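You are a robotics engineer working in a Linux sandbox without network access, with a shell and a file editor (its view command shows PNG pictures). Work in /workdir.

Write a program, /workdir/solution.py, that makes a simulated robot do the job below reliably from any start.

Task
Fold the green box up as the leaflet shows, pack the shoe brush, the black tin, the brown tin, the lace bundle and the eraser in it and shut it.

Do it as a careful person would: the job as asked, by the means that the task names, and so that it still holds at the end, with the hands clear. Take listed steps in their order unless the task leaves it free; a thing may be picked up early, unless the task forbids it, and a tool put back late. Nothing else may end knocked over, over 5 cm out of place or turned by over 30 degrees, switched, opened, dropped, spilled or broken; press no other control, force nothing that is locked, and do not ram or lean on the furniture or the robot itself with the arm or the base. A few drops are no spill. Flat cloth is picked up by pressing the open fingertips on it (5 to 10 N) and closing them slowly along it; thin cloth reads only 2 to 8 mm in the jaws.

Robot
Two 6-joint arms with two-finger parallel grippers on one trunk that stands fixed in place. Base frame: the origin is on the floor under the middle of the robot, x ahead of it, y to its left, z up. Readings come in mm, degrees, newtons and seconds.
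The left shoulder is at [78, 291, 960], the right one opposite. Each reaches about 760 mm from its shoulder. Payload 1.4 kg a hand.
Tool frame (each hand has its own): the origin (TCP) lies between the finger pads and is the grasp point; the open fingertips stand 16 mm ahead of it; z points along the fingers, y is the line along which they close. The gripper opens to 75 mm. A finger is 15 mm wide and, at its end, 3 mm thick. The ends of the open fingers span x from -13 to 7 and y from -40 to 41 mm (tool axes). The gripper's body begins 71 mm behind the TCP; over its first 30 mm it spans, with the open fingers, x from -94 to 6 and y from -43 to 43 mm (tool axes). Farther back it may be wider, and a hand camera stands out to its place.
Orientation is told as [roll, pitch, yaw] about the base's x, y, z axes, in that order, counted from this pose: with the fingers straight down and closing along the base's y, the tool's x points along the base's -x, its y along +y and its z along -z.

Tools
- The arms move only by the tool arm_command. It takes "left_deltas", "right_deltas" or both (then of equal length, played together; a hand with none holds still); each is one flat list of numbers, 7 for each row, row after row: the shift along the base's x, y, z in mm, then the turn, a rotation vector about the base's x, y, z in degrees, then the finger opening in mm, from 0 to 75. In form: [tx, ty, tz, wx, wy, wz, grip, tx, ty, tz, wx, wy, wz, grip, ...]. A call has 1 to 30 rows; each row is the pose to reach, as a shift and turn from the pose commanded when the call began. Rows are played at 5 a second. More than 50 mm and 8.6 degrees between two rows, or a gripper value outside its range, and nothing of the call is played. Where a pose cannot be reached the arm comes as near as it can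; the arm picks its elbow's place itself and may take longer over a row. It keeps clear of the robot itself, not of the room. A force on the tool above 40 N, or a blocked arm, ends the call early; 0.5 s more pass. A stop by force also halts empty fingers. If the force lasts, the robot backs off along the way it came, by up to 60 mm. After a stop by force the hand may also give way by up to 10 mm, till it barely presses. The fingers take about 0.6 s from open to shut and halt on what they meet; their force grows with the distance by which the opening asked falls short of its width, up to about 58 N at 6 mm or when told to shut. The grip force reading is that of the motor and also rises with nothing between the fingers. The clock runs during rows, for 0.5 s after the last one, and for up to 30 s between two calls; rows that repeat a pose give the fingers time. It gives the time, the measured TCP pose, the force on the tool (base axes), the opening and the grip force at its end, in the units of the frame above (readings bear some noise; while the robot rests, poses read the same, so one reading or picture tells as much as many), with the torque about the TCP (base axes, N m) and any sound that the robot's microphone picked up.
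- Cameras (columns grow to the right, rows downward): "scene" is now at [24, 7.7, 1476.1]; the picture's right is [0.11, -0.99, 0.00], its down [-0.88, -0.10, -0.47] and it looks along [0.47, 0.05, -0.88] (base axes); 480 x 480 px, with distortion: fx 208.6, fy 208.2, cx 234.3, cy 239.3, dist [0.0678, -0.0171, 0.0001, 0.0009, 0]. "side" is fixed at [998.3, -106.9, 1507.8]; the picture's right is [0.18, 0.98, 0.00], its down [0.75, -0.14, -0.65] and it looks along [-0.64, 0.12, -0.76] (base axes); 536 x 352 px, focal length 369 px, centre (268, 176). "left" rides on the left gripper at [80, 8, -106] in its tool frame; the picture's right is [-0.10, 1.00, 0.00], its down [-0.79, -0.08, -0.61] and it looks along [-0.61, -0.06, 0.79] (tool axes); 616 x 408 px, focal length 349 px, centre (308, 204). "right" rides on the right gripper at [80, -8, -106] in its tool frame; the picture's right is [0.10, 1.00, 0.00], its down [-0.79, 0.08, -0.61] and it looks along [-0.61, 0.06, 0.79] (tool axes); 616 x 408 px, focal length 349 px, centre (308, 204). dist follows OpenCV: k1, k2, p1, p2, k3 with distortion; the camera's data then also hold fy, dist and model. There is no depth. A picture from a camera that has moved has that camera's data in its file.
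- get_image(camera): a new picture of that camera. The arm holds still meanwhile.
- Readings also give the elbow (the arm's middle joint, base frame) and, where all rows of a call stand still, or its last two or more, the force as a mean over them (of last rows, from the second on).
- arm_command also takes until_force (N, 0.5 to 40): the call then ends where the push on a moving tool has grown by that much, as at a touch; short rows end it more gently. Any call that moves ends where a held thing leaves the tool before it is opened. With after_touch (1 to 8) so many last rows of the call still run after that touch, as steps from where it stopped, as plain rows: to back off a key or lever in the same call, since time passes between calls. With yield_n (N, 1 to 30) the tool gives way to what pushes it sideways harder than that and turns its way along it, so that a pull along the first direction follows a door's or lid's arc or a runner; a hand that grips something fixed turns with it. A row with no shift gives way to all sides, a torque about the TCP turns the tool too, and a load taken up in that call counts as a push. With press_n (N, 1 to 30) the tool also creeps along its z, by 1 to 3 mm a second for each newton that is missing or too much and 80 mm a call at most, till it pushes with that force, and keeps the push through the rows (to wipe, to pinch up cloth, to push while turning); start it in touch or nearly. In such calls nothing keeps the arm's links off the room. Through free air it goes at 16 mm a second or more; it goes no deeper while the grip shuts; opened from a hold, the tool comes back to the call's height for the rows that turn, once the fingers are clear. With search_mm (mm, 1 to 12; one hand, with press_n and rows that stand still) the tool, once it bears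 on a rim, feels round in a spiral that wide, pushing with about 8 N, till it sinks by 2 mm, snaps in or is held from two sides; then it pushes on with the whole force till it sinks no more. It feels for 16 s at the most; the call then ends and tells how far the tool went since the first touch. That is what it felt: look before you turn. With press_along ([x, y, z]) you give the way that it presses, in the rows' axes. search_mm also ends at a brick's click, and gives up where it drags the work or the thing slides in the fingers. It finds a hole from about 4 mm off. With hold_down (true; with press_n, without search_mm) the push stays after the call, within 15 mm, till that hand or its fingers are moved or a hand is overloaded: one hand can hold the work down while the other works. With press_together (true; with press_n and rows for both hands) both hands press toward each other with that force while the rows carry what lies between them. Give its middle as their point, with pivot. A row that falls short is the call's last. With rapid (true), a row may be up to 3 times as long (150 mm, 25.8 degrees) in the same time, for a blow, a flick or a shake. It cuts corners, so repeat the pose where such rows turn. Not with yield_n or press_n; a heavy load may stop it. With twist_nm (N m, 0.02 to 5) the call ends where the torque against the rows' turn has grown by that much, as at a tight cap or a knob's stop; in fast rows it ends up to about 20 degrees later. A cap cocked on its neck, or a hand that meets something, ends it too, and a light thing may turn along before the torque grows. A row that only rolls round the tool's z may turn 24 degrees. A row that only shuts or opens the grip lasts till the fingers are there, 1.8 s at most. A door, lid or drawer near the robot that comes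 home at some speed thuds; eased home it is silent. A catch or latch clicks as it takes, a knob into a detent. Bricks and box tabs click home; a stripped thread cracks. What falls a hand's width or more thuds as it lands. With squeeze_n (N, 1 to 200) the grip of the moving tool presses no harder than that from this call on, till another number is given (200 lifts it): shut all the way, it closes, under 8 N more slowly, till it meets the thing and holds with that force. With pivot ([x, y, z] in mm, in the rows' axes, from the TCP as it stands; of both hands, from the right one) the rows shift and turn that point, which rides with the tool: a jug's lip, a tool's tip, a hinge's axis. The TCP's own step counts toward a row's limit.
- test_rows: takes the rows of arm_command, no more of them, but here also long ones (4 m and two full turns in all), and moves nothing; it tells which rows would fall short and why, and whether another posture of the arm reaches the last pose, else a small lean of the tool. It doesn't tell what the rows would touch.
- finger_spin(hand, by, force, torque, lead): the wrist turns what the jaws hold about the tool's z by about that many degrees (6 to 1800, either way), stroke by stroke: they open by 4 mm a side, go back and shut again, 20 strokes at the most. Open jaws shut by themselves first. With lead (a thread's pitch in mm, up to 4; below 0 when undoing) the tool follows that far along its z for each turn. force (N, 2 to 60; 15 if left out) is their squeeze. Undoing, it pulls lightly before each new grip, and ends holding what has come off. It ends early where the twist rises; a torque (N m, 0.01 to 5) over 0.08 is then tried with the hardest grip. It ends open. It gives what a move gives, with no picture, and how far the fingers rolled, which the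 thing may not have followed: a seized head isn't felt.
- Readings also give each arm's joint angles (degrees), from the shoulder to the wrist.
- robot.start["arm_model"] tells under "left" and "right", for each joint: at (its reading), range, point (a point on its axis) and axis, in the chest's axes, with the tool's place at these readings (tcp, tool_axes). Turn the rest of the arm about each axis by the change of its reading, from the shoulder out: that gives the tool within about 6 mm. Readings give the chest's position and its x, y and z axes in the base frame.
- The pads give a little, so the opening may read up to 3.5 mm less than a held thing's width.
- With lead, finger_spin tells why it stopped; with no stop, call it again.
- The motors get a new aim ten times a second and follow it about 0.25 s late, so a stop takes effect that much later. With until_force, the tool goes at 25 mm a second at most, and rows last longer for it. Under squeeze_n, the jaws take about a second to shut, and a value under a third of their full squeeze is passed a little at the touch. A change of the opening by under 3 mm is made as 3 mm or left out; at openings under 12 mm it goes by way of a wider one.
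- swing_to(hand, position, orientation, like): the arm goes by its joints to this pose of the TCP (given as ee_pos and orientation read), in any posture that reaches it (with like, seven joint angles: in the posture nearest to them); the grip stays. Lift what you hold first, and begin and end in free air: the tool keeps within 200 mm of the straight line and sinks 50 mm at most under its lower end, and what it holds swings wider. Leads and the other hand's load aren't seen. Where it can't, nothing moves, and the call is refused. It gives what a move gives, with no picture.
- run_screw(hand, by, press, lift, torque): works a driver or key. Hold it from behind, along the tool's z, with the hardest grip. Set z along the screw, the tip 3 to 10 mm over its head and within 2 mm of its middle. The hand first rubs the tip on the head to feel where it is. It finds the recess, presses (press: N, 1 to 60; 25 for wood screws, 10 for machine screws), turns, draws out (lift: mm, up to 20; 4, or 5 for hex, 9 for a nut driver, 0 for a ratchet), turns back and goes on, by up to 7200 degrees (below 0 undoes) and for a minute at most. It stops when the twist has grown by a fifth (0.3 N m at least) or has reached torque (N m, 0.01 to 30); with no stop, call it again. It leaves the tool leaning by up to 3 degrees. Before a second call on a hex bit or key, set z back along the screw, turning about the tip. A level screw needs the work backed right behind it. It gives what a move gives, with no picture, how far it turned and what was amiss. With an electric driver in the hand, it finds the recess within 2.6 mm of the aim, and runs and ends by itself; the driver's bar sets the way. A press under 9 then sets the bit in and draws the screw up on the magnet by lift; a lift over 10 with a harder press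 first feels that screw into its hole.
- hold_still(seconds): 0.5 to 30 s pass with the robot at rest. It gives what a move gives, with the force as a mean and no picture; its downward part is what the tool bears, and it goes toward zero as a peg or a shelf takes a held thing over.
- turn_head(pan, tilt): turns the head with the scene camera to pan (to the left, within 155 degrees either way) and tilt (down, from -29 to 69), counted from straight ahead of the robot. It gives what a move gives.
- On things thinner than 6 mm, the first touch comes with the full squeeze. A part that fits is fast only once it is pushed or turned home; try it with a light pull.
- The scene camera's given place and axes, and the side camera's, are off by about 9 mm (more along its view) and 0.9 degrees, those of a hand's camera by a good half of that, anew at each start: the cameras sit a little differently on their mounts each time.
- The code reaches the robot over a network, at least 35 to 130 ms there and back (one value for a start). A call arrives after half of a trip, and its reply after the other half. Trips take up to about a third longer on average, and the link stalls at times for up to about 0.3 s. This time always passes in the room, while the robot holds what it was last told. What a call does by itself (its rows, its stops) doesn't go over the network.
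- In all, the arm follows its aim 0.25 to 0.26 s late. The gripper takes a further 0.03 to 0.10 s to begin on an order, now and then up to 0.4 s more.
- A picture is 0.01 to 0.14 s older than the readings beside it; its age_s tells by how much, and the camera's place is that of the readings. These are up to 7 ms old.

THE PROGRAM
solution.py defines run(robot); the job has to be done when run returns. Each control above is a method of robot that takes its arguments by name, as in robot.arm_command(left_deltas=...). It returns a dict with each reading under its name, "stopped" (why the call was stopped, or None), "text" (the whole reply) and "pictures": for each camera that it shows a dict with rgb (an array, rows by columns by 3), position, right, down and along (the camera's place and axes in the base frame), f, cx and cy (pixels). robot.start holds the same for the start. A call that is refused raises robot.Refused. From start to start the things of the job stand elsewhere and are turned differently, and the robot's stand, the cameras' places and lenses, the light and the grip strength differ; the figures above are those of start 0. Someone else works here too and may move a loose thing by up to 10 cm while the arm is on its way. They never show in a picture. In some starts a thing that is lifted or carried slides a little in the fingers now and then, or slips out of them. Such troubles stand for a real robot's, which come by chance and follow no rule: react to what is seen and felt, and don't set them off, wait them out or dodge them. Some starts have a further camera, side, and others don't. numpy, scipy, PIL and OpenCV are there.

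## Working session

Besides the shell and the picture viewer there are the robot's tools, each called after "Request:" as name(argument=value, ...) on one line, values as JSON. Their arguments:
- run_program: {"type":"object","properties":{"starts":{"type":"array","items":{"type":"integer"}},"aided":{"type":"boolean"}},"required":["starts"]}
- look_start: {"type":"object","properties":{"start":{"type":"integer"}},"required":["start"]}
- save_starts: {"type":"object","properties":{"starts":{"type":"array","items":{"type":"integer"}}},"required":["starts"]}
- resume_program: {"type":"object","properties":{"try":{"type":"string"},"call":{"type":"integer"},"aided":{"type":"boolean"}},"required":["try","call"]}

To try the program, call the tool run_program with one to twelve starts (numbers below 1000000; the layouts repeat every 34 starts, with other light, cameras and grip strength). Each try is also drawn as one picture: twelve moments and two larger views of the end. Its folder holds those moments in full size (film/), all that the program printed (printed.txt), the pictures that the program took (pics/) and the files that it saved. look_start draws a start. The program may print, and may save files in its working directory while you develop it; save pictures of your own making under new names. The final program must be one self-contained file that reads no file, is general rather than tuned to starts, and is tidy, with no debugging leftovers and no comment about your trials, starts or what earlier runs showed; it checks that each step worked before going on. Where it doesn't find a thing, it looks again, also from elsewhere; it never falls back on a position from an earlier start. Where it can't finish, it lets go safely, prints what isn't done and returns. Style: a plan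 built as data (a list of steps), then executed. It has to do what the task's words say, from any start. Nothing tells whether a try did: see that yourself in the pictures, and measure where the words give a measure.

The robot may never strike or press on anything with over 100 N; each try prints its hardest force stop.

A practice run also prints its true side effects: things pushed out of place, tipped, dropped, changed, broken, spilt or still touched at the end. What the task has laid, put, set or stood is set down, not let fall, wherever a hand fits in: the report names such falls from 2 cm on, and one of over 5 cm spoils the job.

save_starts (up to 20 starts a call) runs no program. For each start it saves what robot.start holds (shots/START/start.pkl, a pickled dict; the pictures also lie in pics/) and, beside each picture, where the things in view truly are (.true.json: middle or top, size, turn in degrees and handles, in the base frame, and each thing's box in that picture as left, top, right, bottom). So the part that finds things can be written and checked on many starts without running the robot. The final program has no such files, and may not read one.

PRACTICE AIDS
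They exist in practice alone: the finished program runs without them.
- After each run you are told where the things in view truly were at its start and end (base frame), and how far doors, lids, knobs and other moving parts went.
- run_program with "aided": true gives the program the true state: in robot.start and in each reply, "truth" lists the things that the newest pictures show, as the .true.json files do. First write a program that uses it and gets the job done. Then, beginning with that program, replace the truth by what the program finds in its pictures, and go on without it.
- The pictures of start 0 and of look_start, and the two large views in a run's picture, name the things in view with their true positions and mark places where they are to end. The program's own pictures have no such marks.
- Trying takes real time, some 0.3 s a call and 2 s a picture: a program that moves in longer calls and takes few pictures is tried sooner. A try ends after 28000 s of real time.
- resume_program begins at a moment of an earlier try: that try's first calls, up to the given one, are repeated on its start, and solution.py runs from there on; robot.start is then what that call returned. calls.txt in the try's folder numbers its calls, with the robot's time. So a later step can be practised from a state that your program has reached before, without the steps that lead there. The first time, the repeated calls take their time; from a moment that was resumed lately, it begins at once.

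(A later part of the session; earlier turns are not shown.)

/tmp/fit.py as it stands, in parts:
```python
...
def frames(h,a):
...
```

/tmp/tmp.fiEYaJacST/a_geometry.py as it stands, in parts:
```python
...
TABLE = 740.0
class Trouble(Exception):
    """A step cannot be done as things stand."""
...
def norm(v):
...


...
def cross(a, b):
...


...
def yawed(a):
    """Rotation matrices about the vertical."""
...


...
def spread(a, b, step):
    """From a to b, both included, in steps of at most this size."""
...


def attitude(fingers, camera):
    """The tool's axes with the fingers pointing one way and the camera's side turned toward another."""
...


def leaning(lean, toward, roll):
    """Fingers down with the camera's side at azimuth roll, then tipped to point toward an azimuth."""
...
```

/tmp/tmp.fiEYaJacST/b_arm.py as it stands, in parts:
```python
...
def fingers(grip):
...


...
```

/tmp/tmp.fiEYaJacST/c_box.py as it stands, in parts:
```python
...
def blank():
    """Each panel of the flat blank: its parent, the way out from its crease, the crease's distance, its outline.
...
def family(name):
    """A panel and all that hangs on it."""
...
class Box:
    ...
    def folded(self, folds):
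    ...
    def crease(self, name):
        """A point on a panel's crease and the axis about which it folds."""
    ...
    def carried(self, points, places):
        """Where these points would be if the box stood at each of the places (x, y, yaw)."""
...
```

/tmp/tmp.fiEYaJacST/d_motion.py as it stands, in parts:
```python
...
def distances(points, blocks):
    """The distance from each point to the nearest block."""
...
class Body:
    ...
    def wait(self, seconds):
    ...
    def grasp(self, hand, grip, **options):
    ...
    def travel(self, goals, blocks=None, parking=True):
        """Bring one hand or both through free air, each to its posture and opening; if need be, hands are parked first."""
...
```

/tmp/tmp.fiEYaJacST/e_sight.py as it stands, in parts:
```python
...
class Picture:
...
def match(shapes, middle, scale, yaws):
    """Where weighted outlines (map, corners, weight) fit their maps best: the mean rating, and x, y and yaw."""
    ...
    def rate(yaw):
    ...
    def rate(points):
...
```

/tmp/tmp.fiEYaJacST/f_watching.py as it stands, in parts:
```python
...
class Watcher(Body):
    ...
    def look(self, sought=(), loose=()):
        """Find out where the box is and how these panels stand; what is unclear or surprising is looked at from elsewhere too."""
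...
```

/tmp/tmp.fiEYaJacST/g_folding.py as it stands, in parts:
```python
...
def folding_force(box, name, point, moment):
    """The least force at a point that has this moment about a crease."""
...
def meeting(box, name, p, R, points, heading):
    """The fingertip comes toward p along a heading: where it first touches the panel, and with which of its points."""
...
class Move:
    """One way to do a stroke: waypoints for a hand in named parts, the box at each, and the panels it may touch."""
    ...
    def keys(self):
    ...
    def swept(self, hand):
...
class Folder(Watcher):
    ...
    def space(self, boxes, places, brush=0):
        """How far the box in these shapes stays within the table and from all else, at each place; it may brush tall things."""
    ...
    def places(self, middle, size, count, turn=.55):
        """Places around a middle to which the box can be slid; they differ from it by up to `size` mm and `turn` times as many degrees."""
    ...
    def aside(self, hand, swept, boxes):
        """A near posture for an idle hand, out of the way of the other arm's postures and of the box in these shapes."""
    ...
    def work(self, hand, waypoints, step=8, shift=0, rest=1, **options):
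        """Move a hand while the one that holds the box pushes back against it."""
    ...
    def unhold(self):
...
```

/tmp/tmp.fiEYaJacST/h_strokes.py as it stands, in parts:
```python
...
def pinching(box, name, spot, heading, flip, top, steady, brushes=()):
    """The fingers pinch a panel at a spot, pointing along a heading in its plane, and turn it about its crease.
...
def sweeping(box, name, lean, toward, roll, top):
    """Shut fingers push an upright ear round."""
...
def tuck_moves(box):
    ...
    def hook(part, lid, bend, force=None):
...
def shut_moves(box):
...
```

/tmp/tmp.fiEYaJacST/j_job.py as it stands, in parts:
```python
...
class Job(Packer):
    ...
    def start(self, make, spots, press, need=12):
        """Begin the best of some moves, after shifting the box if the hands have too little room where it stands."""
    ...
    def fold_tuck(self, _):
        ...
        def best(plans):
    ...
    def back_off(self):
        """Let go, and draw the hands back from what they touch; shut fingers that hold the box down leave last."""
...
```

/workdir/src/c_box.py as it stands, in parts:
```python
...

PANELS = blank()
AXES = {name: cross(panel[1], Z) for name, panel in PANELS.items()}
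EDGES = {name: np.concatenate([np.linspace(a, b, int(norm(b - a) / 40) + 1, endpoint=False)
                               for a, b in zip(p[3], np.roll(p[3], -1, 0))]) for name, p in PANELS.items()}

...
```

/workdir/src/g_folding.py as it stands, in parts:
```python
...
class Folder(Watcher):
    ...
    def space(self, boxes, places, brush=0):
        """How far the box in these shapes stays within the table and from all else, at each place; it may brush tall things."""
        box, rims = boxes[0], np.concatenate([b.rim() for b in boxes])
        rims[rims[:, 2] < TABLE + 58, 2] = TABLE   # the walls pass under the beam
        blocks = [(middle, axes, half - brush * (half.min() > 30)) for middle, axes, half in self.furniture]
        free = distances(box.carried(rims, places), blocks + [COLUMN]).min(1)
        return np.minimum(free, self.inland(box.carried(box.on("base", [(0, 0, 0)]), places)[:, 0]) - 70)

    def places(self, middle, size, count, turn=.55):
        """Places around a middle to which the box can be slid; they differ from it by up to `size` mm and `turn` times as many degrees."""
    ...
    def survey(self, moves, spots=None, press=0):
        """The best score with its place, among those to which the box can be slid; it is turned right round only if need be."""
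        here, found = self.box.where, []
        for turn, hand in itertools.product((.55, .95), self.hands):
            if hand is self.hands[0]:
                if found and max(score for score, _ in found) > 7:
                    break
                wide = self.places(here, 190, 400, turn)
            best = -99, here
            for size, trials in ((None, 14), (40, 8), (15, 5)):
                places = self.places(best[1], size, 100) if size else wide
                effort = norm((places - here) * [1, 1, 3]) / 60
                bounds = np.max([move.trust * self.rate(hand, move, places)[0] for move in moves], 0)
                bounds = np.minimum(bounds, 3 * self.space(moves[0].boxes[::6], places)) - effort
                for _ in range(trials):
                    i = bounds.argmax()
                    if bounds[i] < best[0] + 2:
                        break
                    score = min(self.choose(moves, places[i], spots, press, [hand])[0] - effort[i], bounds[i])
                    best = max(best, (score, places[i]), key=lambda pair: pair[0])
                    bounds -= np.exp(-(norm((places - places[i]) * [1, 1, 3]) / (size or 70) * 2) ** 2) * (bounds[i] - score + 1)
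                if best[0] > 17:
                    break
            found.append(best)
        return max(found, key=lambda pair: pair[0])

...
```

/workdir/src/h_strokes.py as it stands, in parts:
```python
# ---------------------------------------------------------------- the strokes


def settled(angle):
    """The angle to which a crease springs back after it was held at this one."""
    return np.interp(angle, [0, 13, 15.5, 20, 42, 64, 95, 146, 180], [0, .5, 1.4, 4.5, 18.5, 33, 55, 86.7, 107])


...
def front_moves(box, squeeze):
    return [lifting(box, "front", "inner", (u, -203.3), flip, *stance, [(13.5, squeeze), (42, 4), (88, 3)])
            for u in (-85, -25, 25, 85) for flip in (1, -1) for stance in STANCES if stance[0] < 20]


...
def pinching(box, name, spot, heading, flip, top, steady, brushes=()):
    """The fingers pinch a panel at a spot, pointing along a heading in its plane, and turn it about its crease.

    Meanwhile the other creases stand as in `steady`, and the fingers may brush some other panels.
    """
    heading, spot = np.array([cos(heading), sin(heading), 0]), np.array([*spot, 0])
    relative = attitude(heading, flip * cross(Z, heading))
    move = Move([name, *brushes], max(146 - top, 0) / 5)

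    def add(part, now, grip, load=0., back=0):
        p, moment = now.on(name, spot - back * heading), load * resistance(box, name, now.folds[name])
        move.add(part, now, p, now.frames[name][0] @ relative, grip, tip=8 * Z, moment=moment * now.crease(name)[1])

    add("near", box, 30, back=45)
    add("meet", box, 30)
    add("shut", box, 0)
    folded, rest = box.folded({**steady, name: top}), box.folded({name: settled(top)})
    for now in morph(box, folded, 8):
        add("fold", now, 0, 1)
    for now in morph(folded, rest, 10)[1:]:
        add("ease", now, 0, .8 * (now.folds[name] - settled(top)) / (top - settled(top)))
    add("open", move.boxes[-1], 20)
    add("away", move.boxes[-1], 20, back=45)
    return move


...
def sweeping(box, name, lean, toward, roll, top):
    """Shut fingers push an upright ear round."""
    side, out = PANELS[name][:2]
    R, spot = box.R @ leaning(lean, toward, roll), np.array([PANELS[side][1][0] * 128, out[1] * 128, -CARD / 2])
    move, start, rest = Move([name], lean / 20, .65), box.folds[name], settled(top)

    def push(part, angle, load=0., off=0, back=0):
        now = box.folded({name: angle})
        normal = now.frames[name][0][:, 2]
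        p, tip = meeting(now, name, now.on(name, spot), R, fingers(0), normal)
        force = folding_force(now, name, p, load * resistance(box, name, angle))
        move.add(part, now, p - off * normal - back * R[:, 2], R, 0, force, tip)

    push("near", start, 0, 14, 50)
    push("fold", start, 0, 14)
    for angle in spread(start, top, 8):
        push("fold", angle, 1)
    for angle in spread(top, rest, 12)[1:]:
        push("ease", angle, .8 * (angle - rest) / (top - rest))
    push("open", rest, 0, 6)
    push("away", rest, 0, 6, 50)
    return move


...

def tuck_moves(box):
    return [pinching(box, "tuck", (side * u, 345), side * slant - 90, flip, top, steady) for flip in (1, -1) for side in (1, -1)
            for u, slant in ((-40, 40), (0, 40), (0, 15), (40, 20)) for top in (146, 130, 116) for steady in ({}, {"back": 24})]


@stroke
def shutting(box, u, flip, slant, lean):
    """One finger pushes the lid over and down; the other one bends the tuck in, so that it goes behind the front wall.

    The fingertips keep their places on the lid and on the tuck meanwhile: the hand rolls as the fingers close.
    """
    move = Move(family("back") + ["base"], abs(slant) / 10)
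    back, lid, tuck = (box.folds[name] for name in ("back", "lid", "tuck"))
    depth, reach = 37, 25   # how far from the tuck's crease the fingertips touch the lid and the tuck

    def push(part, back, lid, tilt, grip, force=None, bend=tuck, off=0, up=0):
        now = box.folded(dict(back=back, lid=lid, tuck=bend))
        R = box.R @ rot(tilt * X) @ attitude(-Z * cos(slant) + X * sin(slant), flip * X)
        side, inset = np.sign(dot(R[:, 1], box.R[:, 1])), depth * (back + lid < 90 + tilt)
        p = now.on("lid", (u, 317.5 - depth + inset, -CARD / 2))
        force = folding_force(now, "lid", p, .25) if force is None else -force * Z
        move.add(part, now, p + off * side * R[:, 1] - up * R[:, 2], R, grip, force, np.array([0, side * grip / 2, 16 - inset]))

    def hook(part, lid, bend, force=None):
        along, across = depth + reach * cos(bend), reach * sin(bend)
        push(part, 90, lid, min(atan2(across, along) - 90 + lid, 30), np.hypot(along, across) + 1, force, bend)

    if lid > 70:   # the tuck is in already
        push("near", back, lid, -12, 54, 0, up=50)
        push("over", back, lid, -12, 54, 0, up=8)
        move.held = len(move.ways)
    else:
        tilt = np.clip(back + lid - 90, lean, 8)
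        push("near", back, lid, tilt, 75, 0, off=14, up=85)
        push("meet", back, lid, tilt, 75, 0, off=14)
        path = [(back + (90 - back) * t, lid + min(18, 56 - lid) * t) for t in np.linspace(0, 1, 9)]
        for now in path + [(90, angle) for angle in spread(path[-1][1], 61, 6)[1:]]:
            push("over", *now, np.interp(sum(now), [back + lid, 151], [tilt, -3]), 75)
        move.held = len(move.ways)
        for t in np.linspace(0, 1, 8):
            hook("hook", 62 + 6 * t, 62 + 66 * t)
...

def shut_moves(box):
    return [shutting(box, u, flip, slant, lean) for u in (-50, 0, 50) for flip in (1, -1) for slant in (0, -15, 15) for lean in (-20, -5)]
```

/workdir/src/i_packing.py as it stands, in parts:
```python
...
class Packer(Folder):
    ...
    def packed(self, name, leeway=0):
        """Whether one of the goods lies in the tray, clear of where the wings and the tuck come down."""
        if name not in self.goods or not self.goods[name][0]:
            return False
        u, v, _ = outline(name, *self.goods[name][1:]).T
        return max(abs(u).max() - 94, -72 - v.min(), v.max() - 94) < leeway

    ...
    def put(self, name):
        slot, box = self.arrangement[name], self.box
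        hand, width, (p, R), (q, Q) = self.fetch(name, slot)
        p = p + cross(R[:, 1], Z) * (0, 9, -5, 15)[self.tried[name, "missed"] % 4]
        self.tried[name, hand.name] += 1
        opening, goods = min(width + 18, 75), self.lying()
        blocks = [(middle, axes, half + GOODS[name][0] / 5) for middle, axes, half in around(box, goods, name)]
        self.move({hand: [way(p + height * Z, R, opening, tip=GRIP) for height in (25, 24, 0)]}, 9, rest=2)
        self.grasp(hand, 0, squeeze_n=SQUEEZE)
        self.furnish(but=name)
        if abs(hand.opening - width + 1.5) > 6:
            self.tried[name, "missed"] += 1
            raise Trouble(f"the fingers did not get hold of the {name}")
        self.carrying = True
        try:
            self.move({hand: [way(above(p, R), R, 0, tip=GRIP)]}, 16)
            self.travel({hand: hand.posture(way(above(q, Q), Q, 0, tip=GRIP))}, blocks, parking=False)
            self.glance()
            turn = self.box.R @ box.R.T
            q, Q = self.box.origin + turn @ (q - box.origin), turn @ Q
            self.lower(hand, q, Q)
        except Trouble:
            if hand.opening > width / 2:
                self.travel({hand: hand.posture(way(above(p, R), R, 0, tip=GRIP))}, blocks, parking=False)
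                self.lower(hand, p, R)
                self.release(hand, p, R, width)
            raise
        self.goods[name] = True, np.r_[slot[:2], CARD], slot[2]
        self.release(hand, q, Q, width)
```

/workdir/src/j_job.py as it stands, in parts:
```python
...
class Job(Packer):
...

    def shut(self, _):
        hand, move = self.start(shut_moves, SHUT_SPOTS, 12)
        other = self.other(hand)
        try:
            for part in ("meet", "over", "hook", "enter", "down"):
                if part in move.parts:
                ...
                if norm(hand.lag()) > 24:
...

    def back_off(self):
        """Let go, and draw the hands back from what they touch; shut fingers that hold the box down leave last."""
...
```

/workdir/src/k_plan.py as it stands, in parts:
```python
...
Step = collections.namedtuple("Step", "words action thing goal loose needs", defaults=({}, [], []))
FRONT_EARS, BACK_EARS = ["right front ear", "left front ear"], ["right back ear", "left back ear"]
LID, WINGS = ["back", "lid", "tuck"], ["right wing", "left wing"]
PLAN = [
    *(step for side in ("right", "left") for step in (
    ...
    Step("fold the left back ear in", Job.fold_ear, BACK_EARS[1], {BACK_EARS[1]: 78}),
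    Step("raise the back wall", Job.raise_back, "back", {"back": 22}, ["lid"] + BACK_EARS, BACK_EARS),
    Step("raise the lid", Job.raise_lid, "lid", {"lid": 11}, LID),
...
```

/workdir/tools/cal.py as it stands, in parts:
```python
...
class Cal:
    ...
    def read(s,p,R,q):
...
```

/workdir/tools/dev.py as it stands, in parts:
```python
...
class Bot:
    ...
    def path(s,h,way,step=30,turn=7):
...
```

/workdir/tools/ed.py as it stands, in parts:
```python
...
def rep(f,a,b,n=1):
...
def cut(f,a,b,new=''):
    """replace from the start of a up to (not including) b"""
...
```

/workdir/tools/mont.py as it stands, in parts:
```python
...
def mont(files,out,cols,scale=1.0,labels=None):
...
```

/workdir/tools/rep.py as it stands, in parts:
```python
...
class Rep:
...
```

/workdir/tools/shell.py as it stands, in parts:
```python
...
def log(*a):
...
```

```bash
cd /workdir; cat > tools/t.py <<'E'
import sys;sys.path.insert(0,'/workdir/tools')
from dv import *
b=Box(400,100,0,dict(right=88,left=88))
for name,sets in (('right front ear',{'ok':[(22,180,60),(22,60,60)],'bad':[(0,0,60),(22,240,60),(22,240,120),(22,0,180),(22,0,60),(22,0,120),(22,300,60),(0,0,0),(0,0,180)]}),
   ('left front ear',{'ok':[(22,0,120),(22,0,60),(22,300,60)],'bad':[(22,0,180),(22,0,240),(22,120,240),(22,180,0),(22,180,120)]})):
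    for k,v in sets.items():
        for a in v:
            m=sweeping(b,name,*a,146);side,out=PANELS[name][:2];R=b.R@leaning(*a);spot=np.array([PANELS[side][1][0]*128,out[1]*128,-1.5]);o=[]
            for ang in (0,20,40,60):
                now=b.folded({name:ang});p,tip=meeting(now,name,now.on(name,spot),R,fingers(0),now.frames[name][0][:,2]);c,ax=now.crease(name)
                o.append(f'h{p[2]-TABLE:.0f} r{norm(cross(p-c,ax)):.0f}')
            print(name[:5],k,a,*o)
E
./py tools/t.py; grep -n "def leaning" -A5 src/a_geometry.py
```

```text
right ok (22, 180, 60) h49 r59 h32 r47 h31 r34 h50 r32
right ok (22, 60, 60) h33 r59 h51 r42 h51 r44 h51 r46
right bad (0, 0, 60) h46 r60 h47 r46 h53 r36 h53 r39
right bad (22, 240, 60) h51 r51 h52 r38 h53 r26 h53 r31
right bad (22, 240, 120) h50 r31 h51 r33 h52 r37 h52 r22
right bad (22, 0, 180) h52 r40 h52 r37 h53 r44 h53 r50
right bad (22, 0, 60) h39 r60 h53 r36 h53 r43 h54 r49
right bad (22, 0, 120) h52 r40 h53 r48 h53 r55 h53 r54
right bad (22, 300, 60) h52 r55 h52 r26 h52 r33 h53 r40
right bad (0, 0, 0) h52 r40 h53 r47 h53 r58 h46 r59
right bad (0, 0, 180) h46 r40 h51 r35 h52 r39 h53 r42
left  ok (22, 0, 120) h49 r59 h32 r47 h31 r34 h50 r32
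left  ok (22, 0, 60) h30 r36 h31 r38 h31 r40 h31 r39
left  ok (22, 300, 60) h50 r31 h51 r33 h52 r37 h52 r22
left  bad (22, 0, 180) h51 r40 h52 r42 h52 r48 h52 r52
left  bad (22, 0, 240) h51 r20 h52 r23 h53 r27 h53 r29
left  bad (22, 120, 240) h52 r25 h52 r34 h52 r43 h53 r52
left  bad (22, 180, 0) h52 r40 h52 r37 h53 r44 h53 r50
left  bad (22, 180, 120) h39 r60 h53 r36 h53 r43 h54 r49
91:def leaning(lean, toward, roll):
92-    """Fingers down with the camera's side at azimuth roll, then tipped to point toward an azimuth."""
93-    return rot(lean * np.array([sin(toward), -cos(toward), 0])) @ attitude(-Z, np.array([cos(roll), sin(roll), 0]))
```

```bash
cd /workdir; f(){ echo "== $1"; awk "/^$2 /{f=1} /^$3 /{f=0} f" runs/$1/log.txt | sed -E 's/\(array\(\[([^]]*)\]\).*/hold \1/; s/ e \[[^]]*\]//; s/ [lr][fb]e=[-0-9+]+//g' | cut -c1-120; }; f 083_start26 7 8; f 083_start24 7 8; f 083_start20 10 11; f 083_start7 10 12
```

```text
== 083_start26
7 raise the front wall #332 t=709 real=1323 cpu=68 rows=2175
  #338 see 0.96 p99 ~1.2 ~1.2 [263.   2. -10.] 
  go r21 [lifting, front, inner, (85, -203.3), -1, 0, 0] hold 60.,  0.
raise the front wall: the finger slipped off the card's edge
  #362 see 0.94 p105 ~4.6 [263.   2. -10.] front=2+3 
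  #367 see 0.96 p108 ~4.0 [263.   2. -10.] front=2+5 
  #372 see 0.97 p111 ~4.2 [263.   2. -10.] front=2+2 
  go r24 [lifting, front, inner, (85, -203.3), -1, 12, 0] hold 20., 40.
  #397 see 0.96 p117 ~2.7 [264.   1. -10.] front=3+5 
  #402 see 0.97 p120 ~2.1 [264.   1. -10.] front=3+6 
  go r16 [lifting, front, inner, (85, -203.3), -1, 0, 0] hold -20.,  40.
  #428 see 0.95 p126 ~2.6 [264.   0.  -9.] front=5+6 
  #433 see 0.95 p129 ~2.4 [264.   0.  -9.] front=5+6 
  go r15 [lifting, front, inner, (85, -203.3), -1, 12, 0] hold 20., 40.
  #458 see 0.95 p135 ~2.7 [264.  -1.  -9.] front=4+6 
  #463 see 0.95 p138 ~2.5 [264.  -1.  -9.] front=4+4 
  go r15 [lifting, front, inner, (25, -203.3), -1, 0, -18] hold -20.,  40.
  #488 see 0.96 p144 ~2.7 [264.  -2.  -9.] front=4+5 
  #494 see 0.96 p147 ~2.5 [264.  -2.  -9.] front=4+7 
  shift [ 48. 140.  50.]
  go l30 [carrying, right, -40, -15, -1] None
  go r28 [lifting, front, inner, (-85, -203.3), -1, 0, 0] hold -20.,  40.
  #535 see 0.89 p159 ~0.8 [310. 133.  41.] front=50+1 
== 083_start24
7 raise the front wall #337 t=719 real=1386 cpu=88 rows=2143
  #342 see 0.93 p109 ~1.2 ~15.0 [224. 106.   1.] 
  #347 see 0.94 p112 ~0.9 ~15.0 [224. 106.   1.] 
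  #352 see 0.95 p115 ~1.2 ~1.3 [224. 106.   1.] 
  go r17 [lifting, front, inner, (85, -203.3), -1, 0, 0] hold 20., 40.
raise the front wall: the finger slipped off the card's edge
  #376 see 0.95 p121 ~4.1 [224. 106.   1.] front=1+2 
  go r18 [lifting, front, inner, (85, -203.3), -1, 12, 0] hold -20.,  40.
raise the front wall: the finger slipped off the card's edge
  #401 see 0.94 p130 ~4.0 [224. 106.   1.] front=2+1 
  #406 see 0.95 p133 ~2.4 [224. 106.   1.] front=2+4 
  shift [ 26. 153.  40.]
  go l30 [carrying, right, -40, -30, -1] None
  go r19 [lifting, front, inner, (-85, -203.3), -1, 12, 0] hold -20.,  40.
raise the front wall: a move was cut short: left hand out of reach, approached as far as the arm can: row 5 (row 5: the 
  #429 see 0.91 p142 ~1.4 [242. 251.  41.] front=2+1 
  shift [42. 38.  5.]
  go l30 [carrying, right, 0, -30, -1] None
  go r22 [lifting, front, inner, (-85, -203.3), -1, 0, 20] hold -20.,  40.
  #476 see 0.86 p154 ~0.7 [275. 275.  47.] front=51-2 
== 083_start20
10 raise the back wall #387 t=845 real=1717 cpu=122 rows=2471
  #393 see 0.95 p123 ~0.9 ~1.3 [464. 131.  59.] 
  shift [-145. -114.  -52.]
  go l21 [carrying, right, 40, -15, -1] None
  go l27 [carrying, right, 0, 0, -1] None
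  #415 see 0.78 p132 [322.  19.   7.] 
  #428 see 0.95 p135 ~0.9 [292. -10.  -6.] back=4-1 
  #433 see 0.97 p138 ~0.7 [292. -10.  -6.] back=4-0 
  go l22 [carrying, front, 60, 15, 1] None
  #451 see 0.89 p144 ~0.8 [292. -13.  -6.] back=19-1 
  go l13 [carrying, front, 60, 15, 1] None
  #470 see 0.90 p150 ~0.9 [290. -16.  -6.] back=18-1 
  go l13 [carrying, right, 0, 0, -1] None
  #487 see 0.92 p156 ~0.9 [299.  23.  -6.] back=6-2 TILT 3
  #493 see 0.91 p159 ~0.7 [299.  23.  -6.] TILT 3
  go l26 [carrying, right, -35, 0, -1] None
  #499 see 0.77 p162 [299.  23.  -6.] TILT 3
  #512 see 0.83 p165 ~0.8 [321.  33. -21.] back=28-0 
== 083_start7
10 raise the back wall #450 t=967 real=1823 cpu=136 rows=2800
  #455 see 0.94 p138 ~0.9 ~1.2 [431. 104.  54.] 
  shift [-145.  -37.  -34.]
  go l30 [carrying, right, 40, -15, -1] None
  go l27 [carrying, right, 0, 0, -1] None
  #489 see 0.91 p150 ~1.1 [284.  21.  -7.] back=19+1 
raise the back wall: the hands find no room to work
  #494 see 0.91 p153 ~1.1 [284.  21.  -7.] back=19+1 
raise the back wall: the hands find no room to work
  #500 see 0.91 p156 ~1.1 [284.  21.  -7.] back=19+1 
raise the back wall: the hands find no room to work
  #503 see 0.91 p159 ~1.1 [284.  21.  -7.] back=19+1 
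raise the back wall: the hands find no room to work
  #506 see 0.92 p162 ~1.1 [284.  21.  -7.] back=19+1 
11 raise the lid #506 t=1110 real=2278 cpu=303 rows=2977
  go l19 [swinging, tuck, (0, 362), -1, 20, -20, 60] hold 101.5, -60. 
  #527 see 0.73 p168 ~1.8 [293.  31. -13.] lid=34-7 
```

```bash
cd /workdir; cat > tools/t.py <<'E'
import glob,re,collections
for run in sorted(glob.glob('runs/08[123]_*')):
    L=open(run+'/log.txt').read().split('\n');step=None;cur=None;where=None;o=[];k=0
    for l in L:
        m=re.match(r'(\d+) .* #\d+ t=',l)
        if m: step=int(m[1])
        m=re.search(r'\[ *(-?\d+)\. +(-?\d+)\. +(-?\d+)\.\] e',l)
        if m: where=m.groups()
        m=re.search(r' front=(-?\d+)',l)
        if m and cur: o.append(f"{cur} @{','.join(where)} >{m[1]}");cur=None
        m=re.match(r'  go (\w\d+) \[lifting, front, inner, \((.*?), .*?\), (.*?)\]',l)
        if m: cur=f"{m[1]} u{m[2]} {m[3].replace(' ','')}"
    print(run[7]+'_'+run.split('start')[1],' | '.join(o))
E
./py tools/t.py; grep -E "^#3(4[5-9]|5[0-7]|7[7-9]|8[0-9]|9[01]) " runs/083_start26/detail.txt | cut -d'|' -f1 | cut -c1-110
```

```text
1_0 
1_1 r21 u-85 -1,0,20,((13.5,8.5),(42,4),(88,3)) @390,210,50 >51
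1_12 r25 u-85 -1,0,0,((13.5,8.5),(42,4),(88,3)) @316,36,25 >51
1_17 r28 u-85 -1,0,0,((13.5,8.5),(42,4),(88,3)) @359,117,44 >1 | r23 u-25 -1,0,20,((13.5,8.5),(42,4),(88,3)) @359,117,44 >1 | r23 u-85 -1,12,0,((13.5,8.5),(42,4),(88,3)) @359,117,44 >0 | r19 u-85 -1,0,20,((13.5,8.5),(42,4),(88,3)) @360,116,44 >1 | r16 u-85 -1,0,0,((13.5,8.5),(42,4),(88,3)) @359,116,44 >0 | r16 u-85 -1,15,20,((13.5,8.5),(42,4),(88,3)) @359,115,44 >46
1_24 r12 u-85 -1,0,20,((13.5,8.5),(42,4),(88,3)) @311,285,57 >51
1_4 r26 u-25 -1,0,0,((13.5,8.5),(42,4),(88,3)) @333,78,26 >51
1_5 r16 u-25 -1,0,20,((13.5,8.5),(42,4),(88,3)) @302,211,51 >51
1_7 r19 u-25 -1,0,20,((13.5,8.5),(42,4),(88,3)) @327,173,48 >51
2_0 r23 u-85 -1,0,0 @300,91,36 >51
2_10 r23 u-85 -1,0,20 @307,174,41 >51
2_12 r22 u-85 -1,0,20 @328,96,44 >51
2_14 r29 u25 -1,0,0 @386,-37,16 >51
2_17 r27 u-85 -1,0,0 @303,85,33 >51
2_2 r16 u-85 -1,0,0 @360,162,44 >51
2_20 r25 u25 -1,12,0 @283,9,-2 >51
2_24 r18 u-85 -1,0,0 @268,232,37 >51
2_29 r15 u85 -1,0,0 @244,97,4 >3 | r15 u85 -1,0,20 @248,96,6 >48
2_5 r17 u-85 -1,0,0 @266,170,39 >51
2_7 r20 u-85 -1,0,0 @283,162,38 >51
2_8 r19 u85 -1,0,0 @241,95,-4 >2 | r22 u-85 -1,0,0 @269,230,45 >51
3_0 l30 u85 1,0,0 @396,139,146 >-0 | l29 u-25 1,0,0 @355,70,159 >47
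3_14 r29 u25 -1,0,0 @387,-25,16 >51
3_20 r22 u-85 -1,0,0 @281,91,36 >51
3_24 r17 u85 -1,0,0 @224,106,1 >1 | r18 u85 -1,12,0 @224,106,1 >2 | r19 u-85 -1,12,0 @242,251,41 >2 | r22 u-85 -1,0,20 @275,275,47 >51
3_26 r21 u85 -1,0,0 @263,2,-10 >2 | r24 u85 -1,12,0 @264,1,-10 >3 | r16 u85 -1,0,0 @264,0,-9 >5 | r15 u85 -1,12,0 @264,-1,-9 >4 | r15 u25 -1,0,-18 @264,-2,-9 >4 | r28 u-85 -1,0,0 @310,133,41 >50
3_29 r20 u-85 -1,0,0 @274,237,39 >51
3_30 r15 u-25 -1,0,20 @279,147,51 >51
3_33 r26 u25 -1,12,0 @282,-5,-2 >51
3_5 r18 u-85 -1,0,0 @266,158,37 >51
3_6 r15 u-25 -1,0,20 @277,261,46 >51
3_7 r20 u-85 -1,0,0 @315,177,49 >51
3_8 r17 u-85 -1,0,0 @268,245,42 >51
#346 l lag [ 2.8 -2.1 -0.1] F [0. 0. 0.] dev [-0.2  1.  -0.2 -0.5  0.2 -0. ] g0.0/39 
#347 l lag [ 4.2 -4.8 -1.7] F [  0.   0. -15.] dev [-0.3  5.7  1.9 10.1  2.7 -2.2] g0.0/39 
#348 r lag [2.5 1.5 3.3] F [ 0.  0. -3.] dev [ 0.1  0.6  0.2 -0.4 -0.2 -0.4] g50.0/0 
#349 r lag [-1.5 -4.2 -0.8] F [ 0.   8.5 -1. ] dev [ 1.3  0.2 -1.6 -4.4  6.3  1.7] g50.8/4 
#350 r lag [-2.3 -1.5 -1.2] F [ 0.   8.6 -1.7] dev [ 1.  -0.6 -1.1 -5.2  7.3  1.8] g50.8/4 
#351 r lag [ 1.8 -1.7  1.3] F [0. 0. 0.] dev [-0.8 -0.6  0.2  0.1  0.5 -0.9] g50.0/0 
#352 r lag [ 4.5 -0.2 -0. ] F [ 0.  0. -3.] dev [-0.2  1.2  0.2 -1.1 -0.1 -0.3] g49.9/0 
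#353 r lag [-1.2 -3.9 -0.8] F [ 0.  4. -1.] dev [ 0.4  0.3 -0.6 -2.5  3.1  0.7] g50.4/2 
#354 r lag [ -8.1 -22.1  -8. ] F [ 0.   4.  -0.1] dev [-0.2  0.4 -0.3  0.6  0.4 -0.5] g50.0/0 
#355 l lag [ 0.6  0.5 -1.9] F [0. 0. 0.] dev [-0.1 -0.1  0.2 -0.2  0.1  0.1] g0.0/39 
#356 l lag [ 1.9 -1.7 -1.9] F [0. 0. 0.] dev [-0.   0.2  0.2 -0.2 -0.   0.4] g0.0/38 
#357 l lag [ 1.4 -0.9 -3.6] F [0. 0. 0.] dev [ 0.   0.4 -0.6  0.2  0.4  0.2] g75.0/0 
#379 l lag [-0.7 -0.8  1.9] F [0. 0. 0.] dev [-0.4 -0.   0.8 -0.7  0.5 -0.4] g0.0/36 
#380 l lag [-0.8 -1.5 -2.2] F [  0.   0. -15.] dev [-0.4  4.5  2.9  5.   1.3 -1. ] g0.0/36 
#381 r lag [2.9 1.  3.1] F [ 0.  0. -3.] dev [ 0.1  0.8 -0.1 -0.1 -0.1  0.1] g50.0/0 
#382 r lag [-1.3 -3.6 -1.2] F [ 0.  4. -1.] dev [ 0.7  0.5 -0.8 -2.   2.7  1.3] g50.3/1 
#383 r lag [ -8.6 -18.2  -7.7] F [0.  4.  0.1] dev [ 0.1 -0.1 -0.3  0.4  0.7  0.2] g50.0/0 
#384 r lag [ 0.1 -0.6 -1.1] F [0. 0. 0.] dev [-0.2 -0.   0.2 -0.   0.2 -0.3] g50.0/0 
#385 r lag [ 2.9 -0.1  0.3] F [0. 0. 0.] dev [ 0.1  0.7 -0.1 -0.1  0.1  0.2] g50.0/0 
#386 r lag [ -6.2 -14.9  -3.9] F [-0.  3.  0.] dev [-0.2  0.4 -0.1 -0.3  0.6  0. ] g50.0/0 
#388 r lag [ -5.2 -14.1  -4. ] F [-0.   2.6 -0.3] dev [ 0.3  0.4 -0.4  0.5 -0.2  0.5] g50.0/0 
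#390 r lag [ 0.8 -0.2 -0.8] F [0. 0. 0.] dev [-0.2 -0.   0.1 -0.1  0.1 -0.2] g50.0/0 
#391 r lag [ 1.1 -0.7 -3.1] F [0. 0. 0.] dev [-0.3  0.1 -0.5  0.2  0.2 -0.3] g50.0/0 
```

```bash
cd /workdir; grep -E "^#(49[5-9]|500|51[7-9]|520|53[1-4]|54[6-9]) " runs/083_start5/detail.txt | cut -c1-110; cat > tools/t.py <<'E'
import sys;sys.path.insert(0,'/workdir/tools')
from rep import *
R=Rep('083_start5')
I=(156,157,158,165,166,167)
print([(R.log[i]['camera'],R.log[i]['call']) for i in I])
mont([Image.open(R.files[i]).convert('RGB') for i in I],'/workdir/v/a.png',3,.8,['']*6)
E
./py tools/t.py
```

```text
#496 l lag [-0.1 -0.2  3. ] F [0. 0. 0.] dev [-0.3 -0.3  1.1 -0.9  0.5 -0.5] g30.0/0 |
#497 l lag [ 0.6 -0.   4.9] F [0. 0. 0.] dev [-0.2 -0.3  0.6 -0.2  0.4 -0.5] g1.9/60 |
#498 l lag [-55.9  36.4 -22. ] F [ 0.  0. -3.] dev [-1.4  1.6  3.6  8.2  3.9 11.9] g4.6/60 |
#499 l lag [ 2.3 -0.   1.1] F [0. 0. 0.] dev [-0.1 -0.3  0.2  0.4 -0.5 -0.1] g74.9/0 |
#500 r lag [-1.5 -1.9 -3.3] F [0. 0. 0.] dev [ 0.3 -0.5  1.2 -0.6  0.7  0.3] g74.5/0 |
#517 l lag [1.2 2.  2.5] F [0. 0. 0.] dev [-0.3  0.4 -0.2  0.1  0.5  0.1] g30.4/0 |
#518 l lag [0.7 1.8 3.1] F [0. 0. 0.] dev [-0.2  0.4 -0.4  0.6  0.4 -0.2] g2.3/60 |
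#519 l lag [-63.2  -1.8 -13.3] F [ 0.  0. -3.] dev [-1.3  1.7  2.4  8.7  4.9 12.7] g4.6/60 |
#520 l lag [1.6 1.4 1.2] F [0. 0. 0.] dev [-0.1 -0.3 -0.3  0.5  0.1 -0.5] g74.5/0 |
#531 l lag [1.2 2.7 3.1] F [0. 0. 0.] dev [ 0.5  0.3 -0.   0.1 -0.7  0.9] g30.0/0 |
#532 l lag [1.4 3.  4.4] F [0. 0. 0.] dev [ 0.5  0.1 -0.1  0.2 -0.7  0.8] g1.9/60 |
#533 l lag [-58.4 -13.3 -24.7] F [ 0.  0. -3.] dev [-1.6  0.9  3.4 11.7 -1.  12.6] g5.7/60 |
#534 l lag [0.3 3.2 2.4] F [0. 0. 0.] dev [ 0.9 -0.  -0.2  0.6 -1.1  0.6] g74.9/0 |
#546 l lag [1.5 1.4 1. ] F [0. 0. 0.] dev [-0.2  0.3  0.3 -0.4 -0.3 -0.1] g1.9/60 |
#547 l lag [-30.1  17.9  -9.3] F [ 0.  0. -3.] dev [-0.8  2.6  0.9  0.1  8.1 12.2] g3.8/60 |
#548 l lag [ 0.4 -2.6 -2. ] F [0. 0. 0.] dev [ 0.1  0.3 -0.7  0.3 -0.3 -0.2] g22.0/0 |
#549 l lag [-0.2  0.6 -2.8] F [0. 0. 0.] dev [ 0.2  0.2 -0.9  0.5 -0.   0.2] g22.0/0 |
[('left', 502), ('right', 503), ('scene', 504), ('left', 522), ('right', 523), ('scene', 524)]
```

View /workdir/v/a.png

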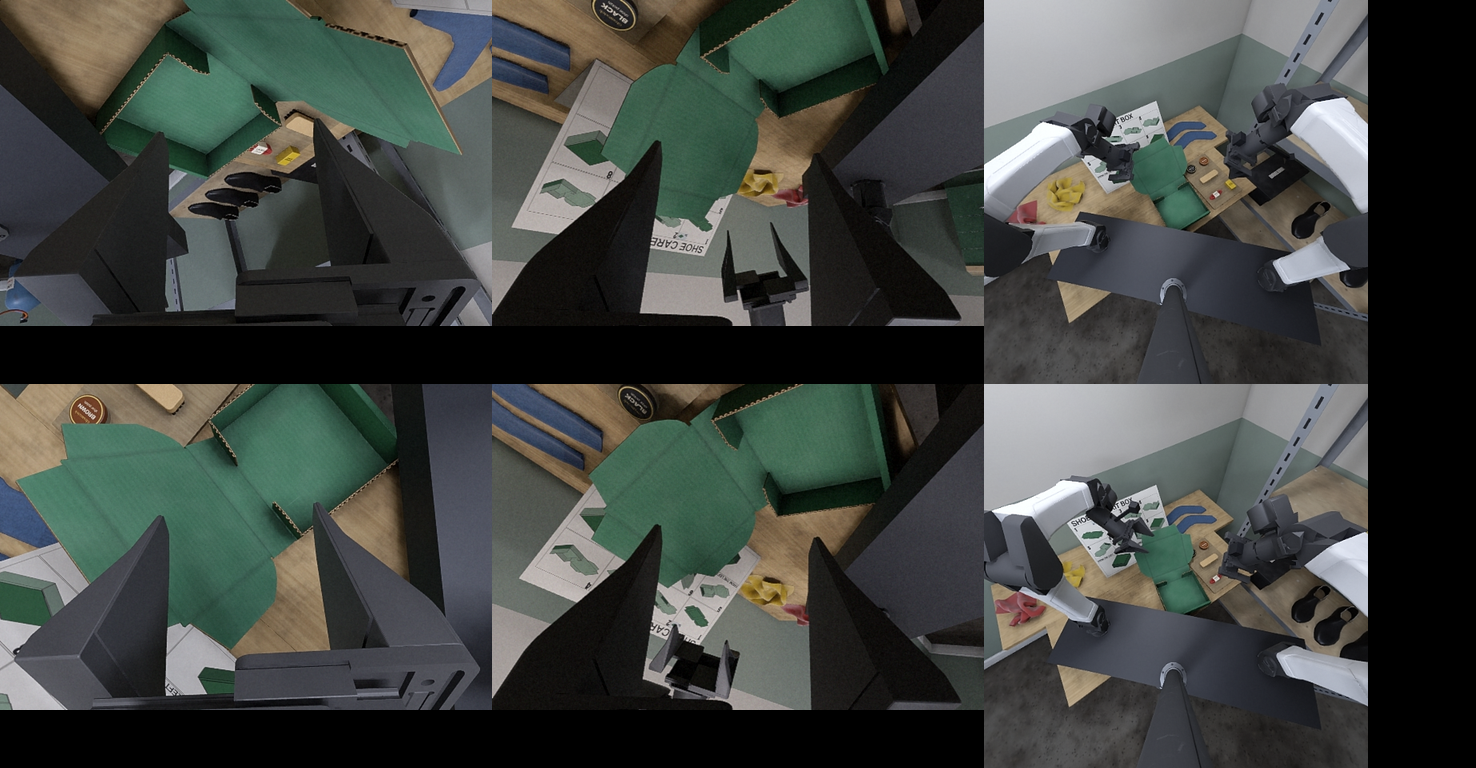

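```bash
cd /workdir; cat tools/ed.py; cat > tools/t.py <<'E'
import sys;sys.path.insert(0,'/workdir/tools')
from ed import *
rep('g','''        box, rims = boxes[0], np.concatenate([b.rim() for b in boxes])
        rims[rims[:, 2] < TABLE + 58, 2] = TABLE   # the walls pass under the beam
        blocks = [(middle, axes, half - brush * (half.min() > 30)) for middle, axes, half in self.furniture]
        free = distances(box.carried(rims, places), blocks + [COLUMN]).min(1)
''','''        box, rims = boxes[0], np.concatenate([b.rim() for b in boxes])
        rims[rims[:, 2] < TABLE + 58, 2] = TABLE   # the side walls pass under the beam, the front wall's ridge does not
        rims = np.r_[rims, boxes[-1].on("top", [(-95, -151.5, 0), (95, -151.5, 0)]) + 6 * Z]
        blocks = [(middle, axes, half - brush * (half.min() > 30)) for middle, axes, half in self.furniture]
        free = distances(box.carried(rims, places), blocks + [COLUMN])
        free = free.min(1) - 4 * (free == 0).sum(1)
''')
rep('g','''                bounds = np.minimum(bounds, 3 * self.space(moves[0].boxes[::6], places)) - effort
''','''                bounds = np.minimum(bounds, 3 * self.space(moves[0].boxes[::6], places)) - effort
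                if moves[0].helpers:
                    good = bounds > best[0]
                    helping = [self.rate(self.other(hand), move, places[good])[0] for move in moves[0].helpers[::2] if good.any()]
                    bounds[good] = np.minimum(bounds[good], np.max(helping or 0, 0))
''')
rep('h','''    """Shut fingers push an upright ear round."""''','''    """Shut fingers push an upright ear round. Pushed at its top, a side's first ear would dig into the flat panel below."""''')
rep('h','''    move, start, rest = Move([name], lean / 20, .65), box.folds[name], settled(top)
''','''    move, start, rest = Move([name], lean / 20, .65), box.folds[name], settled(top)
    braced = max(box.folds[ear] for ear in family(side)[1:]) > 45
''')
rep('h','''        move.add(part, now, p - off * normal - back * R[:, 2], R, 0, force, tip)

    push("near", start, 0, 14, 50)''','''        move.add(part, now, p - off * normal - back * R[:, 2], R, 0, force, tip)
        if 15 < angle < 42 and p[2] > TABLE + 38 and not braced:
            move.trust = .2

    push("near", start, 0, 14, 50)''')
rep('h','''for stance in STANCES if stance[0] < 20]''','''for stance in STANCES if stance[0] < 20 and -flip * u < 50]''')
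rep('h','''    folded, rest = box.folded({**steady, name: top}), box.folded({name: settled(top)})
''','''    folded = box.folded({**steady, name: top})
    rest = box.folded({**{other: min(box.folds[other], angle + 14) for other, angle in steady.items()}, name: settled(top)})
''')
rep('h','''    move = Move([name, *brushes], max(146 - top, 0) / 5)
''','''    move = Move([name, *brushes], max(146 - top, 0) / 5, .45 if name == "tuck" and top < 125 else 1)
''')
cut('h','def tuck_moves(box):','def shut_moves(box):','''def tuck_moves(box):
    """A lid that stands curled is bent back meanwhile, or its wings would catch on the back ears."""
    steadies = [{"back": 12, "lid": 12}] if box.folds["lid"] > CURLED else [{}, {"back": 24}]
    return [pinching(box, "tuck", (side * u, 345), side * slant - 90, flip, top, steady) for flip in (1, -1) for side in (1, -1)
            for u, slant in ((-40, 40), (0, 40), (0, 15), (40, 20)) for top in (130, 116) for steady in steadies]


@stroke
def shutting(box, u, flip, slant, lean):
    """One finger pushes the lid over and down; the other one bends the tuck in, so that it goes behind the front wall."""
    move = Move(family("back") + ["base"], abs(slant) / 10)
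    back, lid, tuck = (box.folds[name] for name in ("back", "lid", "tuck"))
    depth = 45   # how far from the tuck's crease the fingertip touches the lid

    def push(part, back, lid, tilt, grip, bend=tuck, backward=0, down=None, off=0, up=0):
        now = box.folded(dict(back=back, lid=lid, tuck=bend))
        R = box.R @ rot(tilt * X) @ attitude(-Z * cos(slant) + X * sin(slant), flip * X)
        side, inset = np.sign(dot(R[:, 1], box.R[:, 1])), depth * (back + lid < 90 + tilt)
        p = now.on("lid", (u, 317.5 - depth + inset, -CARD / 2 - 2 * (not inset)))
        force = folding_force(now, "lid", p, .25) if down is None else box.R @ [0, backward, -down]
        move.add(part, now, p + off * side * R[:, 1] - up * R[:, 2], R, grip, force, np.array([0, side * grip / 2, 16 - inset]))

    if lid > SHUT:
        push("near", back, lid, -12, 62, down=0, up=50)
        push("over", back, lid, -12, 62, down=0, up=8)
        move.held = len(move.ways)
    else:
        tilt = np.clip(back + lid - 90, lean, 8)
        push("near", back, lid, tilt, 75, down=0, off=14, up=85)
        push("meet", back, lid, tilt, 75, down=0, off=14)
        path = [(back + (90 - back) * t, lid + min(18, 56 - lid) * t) for t in np.linspace(0, 1, 9)]
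        for now in path + [(90, angle) for angle in spread(path[-1][1], 61, 6)[1:]]:
            push("over", *now, np.interp(sum(now), [back + lid, 151], [tilt, -3]), 75)
        move.held = len(move.ways)
        # Each row gives the lid's angle, the hand's tilt, its opening, the tuck's angle, and the push backward and down.
        for row in [*np.linspace((65, 3, 68, tuck, 0, 1.5), (69, 26, 45, 115, 2.5, 1.3), 8),
                    (74, 28, 44, 114, 2.5, 1.6), (78, 29, 44, 113, 2.5, 1.8), (82, 27, 43, 112, 2.5, 2), (85, 18, 43, 108, 2, 2.5)]:
            push("hook", 87, *row)
        for row in ((87, 8, 43, 95, 1, 4), (88, 4, 62, 90, 0, 5), (93, -12, 62, 86, 0, 5)):
            push("down", 87, *row)
    push("press", 87, 93, -12, 62, 86, down=15)
    push("away", 87, 93, -12, 62, 86, down=0)
    push("away", 87, 93, -12, 62, 86, down=0, up=50)
    return move


''')
rep('h','''def settled(angle):''','''CURLED, SHUT = 40, 70   # beyond the first of these angles a lid that is let go stands curled; beyond the second its tuck is in


def settled(angle):''')
rep('h','''# ---------------------------------------------------------------- the strokes


CURLED''','''# ---------------------------------------------------------------- the strokes

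CURLED''')
cut('j','    def shut(self, _):','    def back_off(self):','''    def hook(self, hand, waypoints):
        """Lead the tuck down behind the front wall; each time that it lands on the ridge, push it farther in."""
        for farther in (0, 5, 10):
            shift = farther * self.box.R[:, 1]
            self.work(hand, waypoints, 7, shift, rest=3, squeeze_n=13)
            if hand.lag()[2] > -9:
                return
            self.work(hand, waypoints[::-1], 10, shift, rest=3)
        raise Trouble("the tuck does not go behind the front wall")

    def shut(self, _):
        if CURLED < self.box.folds["lid"] <= SHUT:
            self.fold_tuck(_)
            self.look(LID)
        hand, move = self.start(shut_moves, SHUT_SPOTS, 12)
        other, parts = self.other(hand), move.parts
        try:
            self.work(hand, parts.get("meet", []) + parts["over"], 12, rest=3)
            if norm(hand.lag()) > 24:
                raise Trouble("the lid does not follow the fingers")
            self.box = move.boxes[move.held - 1]
            self.unhold()
            self.travel({other: self.aside(other, move.swept(hand), move.keys[4])}, parking=False)
            if "hook" in parts:
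                self.hook(hand, parts["hook"])
                self.work(hand, parts["down"], 7, rest=2)
        except Trouble:
            if "hook" in parts:   # the open fingers let the lid come up before they leave it
                self.box = self.box.folded(dict(back=50, lid=50))
                parts = move.anew(self.box).parts
                way_back = parts["over"][::-1] + parts["meet"] + parts["near"]
                self.grasp(hand, 75)
                self.work(hand, way_back[cdist([p for p, *_ in way_back], [hand.at(0 * Z)]).argmin():], 12)
            raise
        self.work(hand, parts["press"], 8, rest=2)
        self.wait(8)
        self.box, self.felt["box"] = move.boxes[-1], hand.lag()[2] > -8
        self.work(hand, parts["away"], 10, squeeze_n=200)

''')
rep('k','{"back": 22}','{"back": 17}')
rep('k','''FRONT_EARS, BACK_EARS = ["right front ear", "left front ear"], ["right back ear", "left back ear"]
LID, WINGS = ["back", "lid", "tuck"], ["right wing", "left wing"]
''','')
rep('c','''PANELS = blank()
''','''PANELS = blank()
FRONT_EARS, BACK_EARS = ["right front ear", "left front ear"], ["right back ear", "left back ear"]
LID, WINGS = ["back", "lid", "tuck"], ["right wing", "left wing"]
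''')
rep('i','''            q, Q = self.box.origin + turn @ (q - box.origin), turn @ Q
''','''            q, Q = self.box.origin + turn @ (q - box.origin - 4 * cross(Z, Q[:, 1])), turn @ Q   # things settle toward the camera
''')
rep('i','max(abs(u).max() - 94,','max(abs(u).max() - 95,')
E
./py tools/t.py; cat > tools/t.py <<'E'
import sys;sys.path.insert(0,'/workdir/tools')
from dv import *
for lean in (0,30):
    R=yawed(40.)@rot(-lean*Y)@DOWN;print(R[:,0].round(2),cross(Z,R[:,1]).round(2))
b=Box(400,100,0,dict(right=88,left=88,front=90,top=90,inner=90,back=37,lid=31,tuck=70))
m=shutting(b,0,-1,15,-5)
for (p,R,g,w),bx in list(zip(m.ways,m.boxes))[9:]:
    tips=[((p+R@np.array([0,s*g/2,16])-b.origin)@b.R)[1:].round() for s in(1,-1)]
    print(round(bx.folds['back']),round(bx.folds['lid']),round(bx.folds['tuck']),*tips,'crease',(bx.on('lid',(0,317.5,0))-b.origin)[1:].round(),'end',(bx.on('tuck',(0,362,0))-b.origin)[1:].round(),w[:3].round(1))
E
./py tools/t.py
```

```text
"""exact replacements in src files"""
import glob
def rep(f,a,b,n=1):
    p=glob.glob(f'/workdir/src/{f}_*.py')[0] if len(f)==1 else '/workdir/'+f;s=open(p).read()
    assert s.count(a)==n,(f,s.count(a),a[:70]);open(p,'w').write(s.replace(a,b))
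def cut(f,a,b,new=''):
    """replace from the start of a up to (not including) b"""
    p=glob.glob(f'/workdir/src/{f}_*.py')[0] if len(f)==1 else '/workdir/'+f;s=open(p).read()
    assert s.count(a)==1,(f,s.count(a),a[:70]);i=s.index(a);j=s.index(b,i+1) if b else len(s);open(p,'w').write(s[:i]+new+s[j:]);return s[i:j]
[-0.8 -0.6  0. ] [-0.8 -0.6  0. ]
[-0.7 -0.6 -0.5] [-0.8 -0.6  0. ]
83 47 70 [ 18. 154.] [-57. 159.] crease [-14. 186.] end [-56. 171.] [ 0.  -1.5 -1.2]
90 49 70 [ -3. 141.] [-78. 145.] crease [-39. 168.] end [-78. 146.] [ 0.  -1.3 -1.4]
90 55 70 [-11. 131.] [-86. 135.] crease [-50. 154.] end [-87. 128.] [ 0.  -1.2 -1.6]
90 61 70 [-19. 120.] [-94. 124.] crease [-60. 138.] end [-93. 109.] [ 0.  -1.  -1.7]
87 65 70 [-17. 118.] [-85. 114.] crease [-58. 136.] end [-92. 106.] [ 0.   0.  -1.5]
87 66 76 [-18. 116.] [-82. 109.] crease [-59. 134.] end [-88. 101.] [ 0.   0.4 -1.5]
87 66 83 [-18. 115.] [-79. 105.] crease [-60. 133.] end [-85.  96.] [ 0.   0.7 -1.4]
87 67 89 [-19. 114.] [-76. 101.] crease [-61. 131.] end [-81.  91.] [ 0.   1.1 -1.4]
87 67 96 [-20. 113.] [-72.  98.] crease [-62. 129.] end [-77.  88.] [ 0.   1.4 -1.4]
87 68 102 [-20. 112.] [-69.  95.] crease [-62. 128.] end [-72.  85.] [ 0.   1.8 -1.4]
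87 68 109 [-21. 111.] [-65.  92.] crease [-63. 126.] end [-68.  82.] [ 0.   2.1 -1.3]
87 69 115 [-21. 110.] [-62.  90.] crease [-64. 125.] end [-63.  80.] [ 0.   2.5 -1.3]
87 74 114 [-26.  99.] [-64.  79.] crease [-69. 111.] end [-65.  66.] [ 0.   2.5 -1.6]
87 78 113 [-28.  91.] [-67.  70.] crease [-73.  99.] end [-67.  55.] [ 0.   2.5 -1.8]
87 82 112 [-31.  82.] [-69.  63.] crease [-76.  87.] end [-67.  44.] [ 0.   2.5 -2. ]
87 85 108 [-32.  76.] [-73.  62.] crease [-77.  79.] end [-69.  35.] [ 0.   2.  -2.5]
87 87 95 [-33.  71.] [-75.  65.] crease [-78.  73.] end [-79.  28.] [ 0.  1. -4.]
87 88 90 [-33.  69.] [-95.  65.] crease [-78.  70.] end [-82.  25.] [ 0.  0. -5.]
87 93 86 [-34.  58.] [-94.  71.] crease [-79.  54.] end [-82.  10.] [ 0.  0. -5.]
87 93 86 [-34.  58.] [-94.  71.] crease [-79.  54.] end [-82.  10.] [  0.   0. -15.]
87 93 86 [-34.  58.] [-94.  71.] crease [-79.  54.] end [-82.  10.] [0. 0. 0.]
87 93 86 [-24. 105.] [-84. 118.] crease [-79.  54.] end [-82.  10.] [0. 0. 0.]
```

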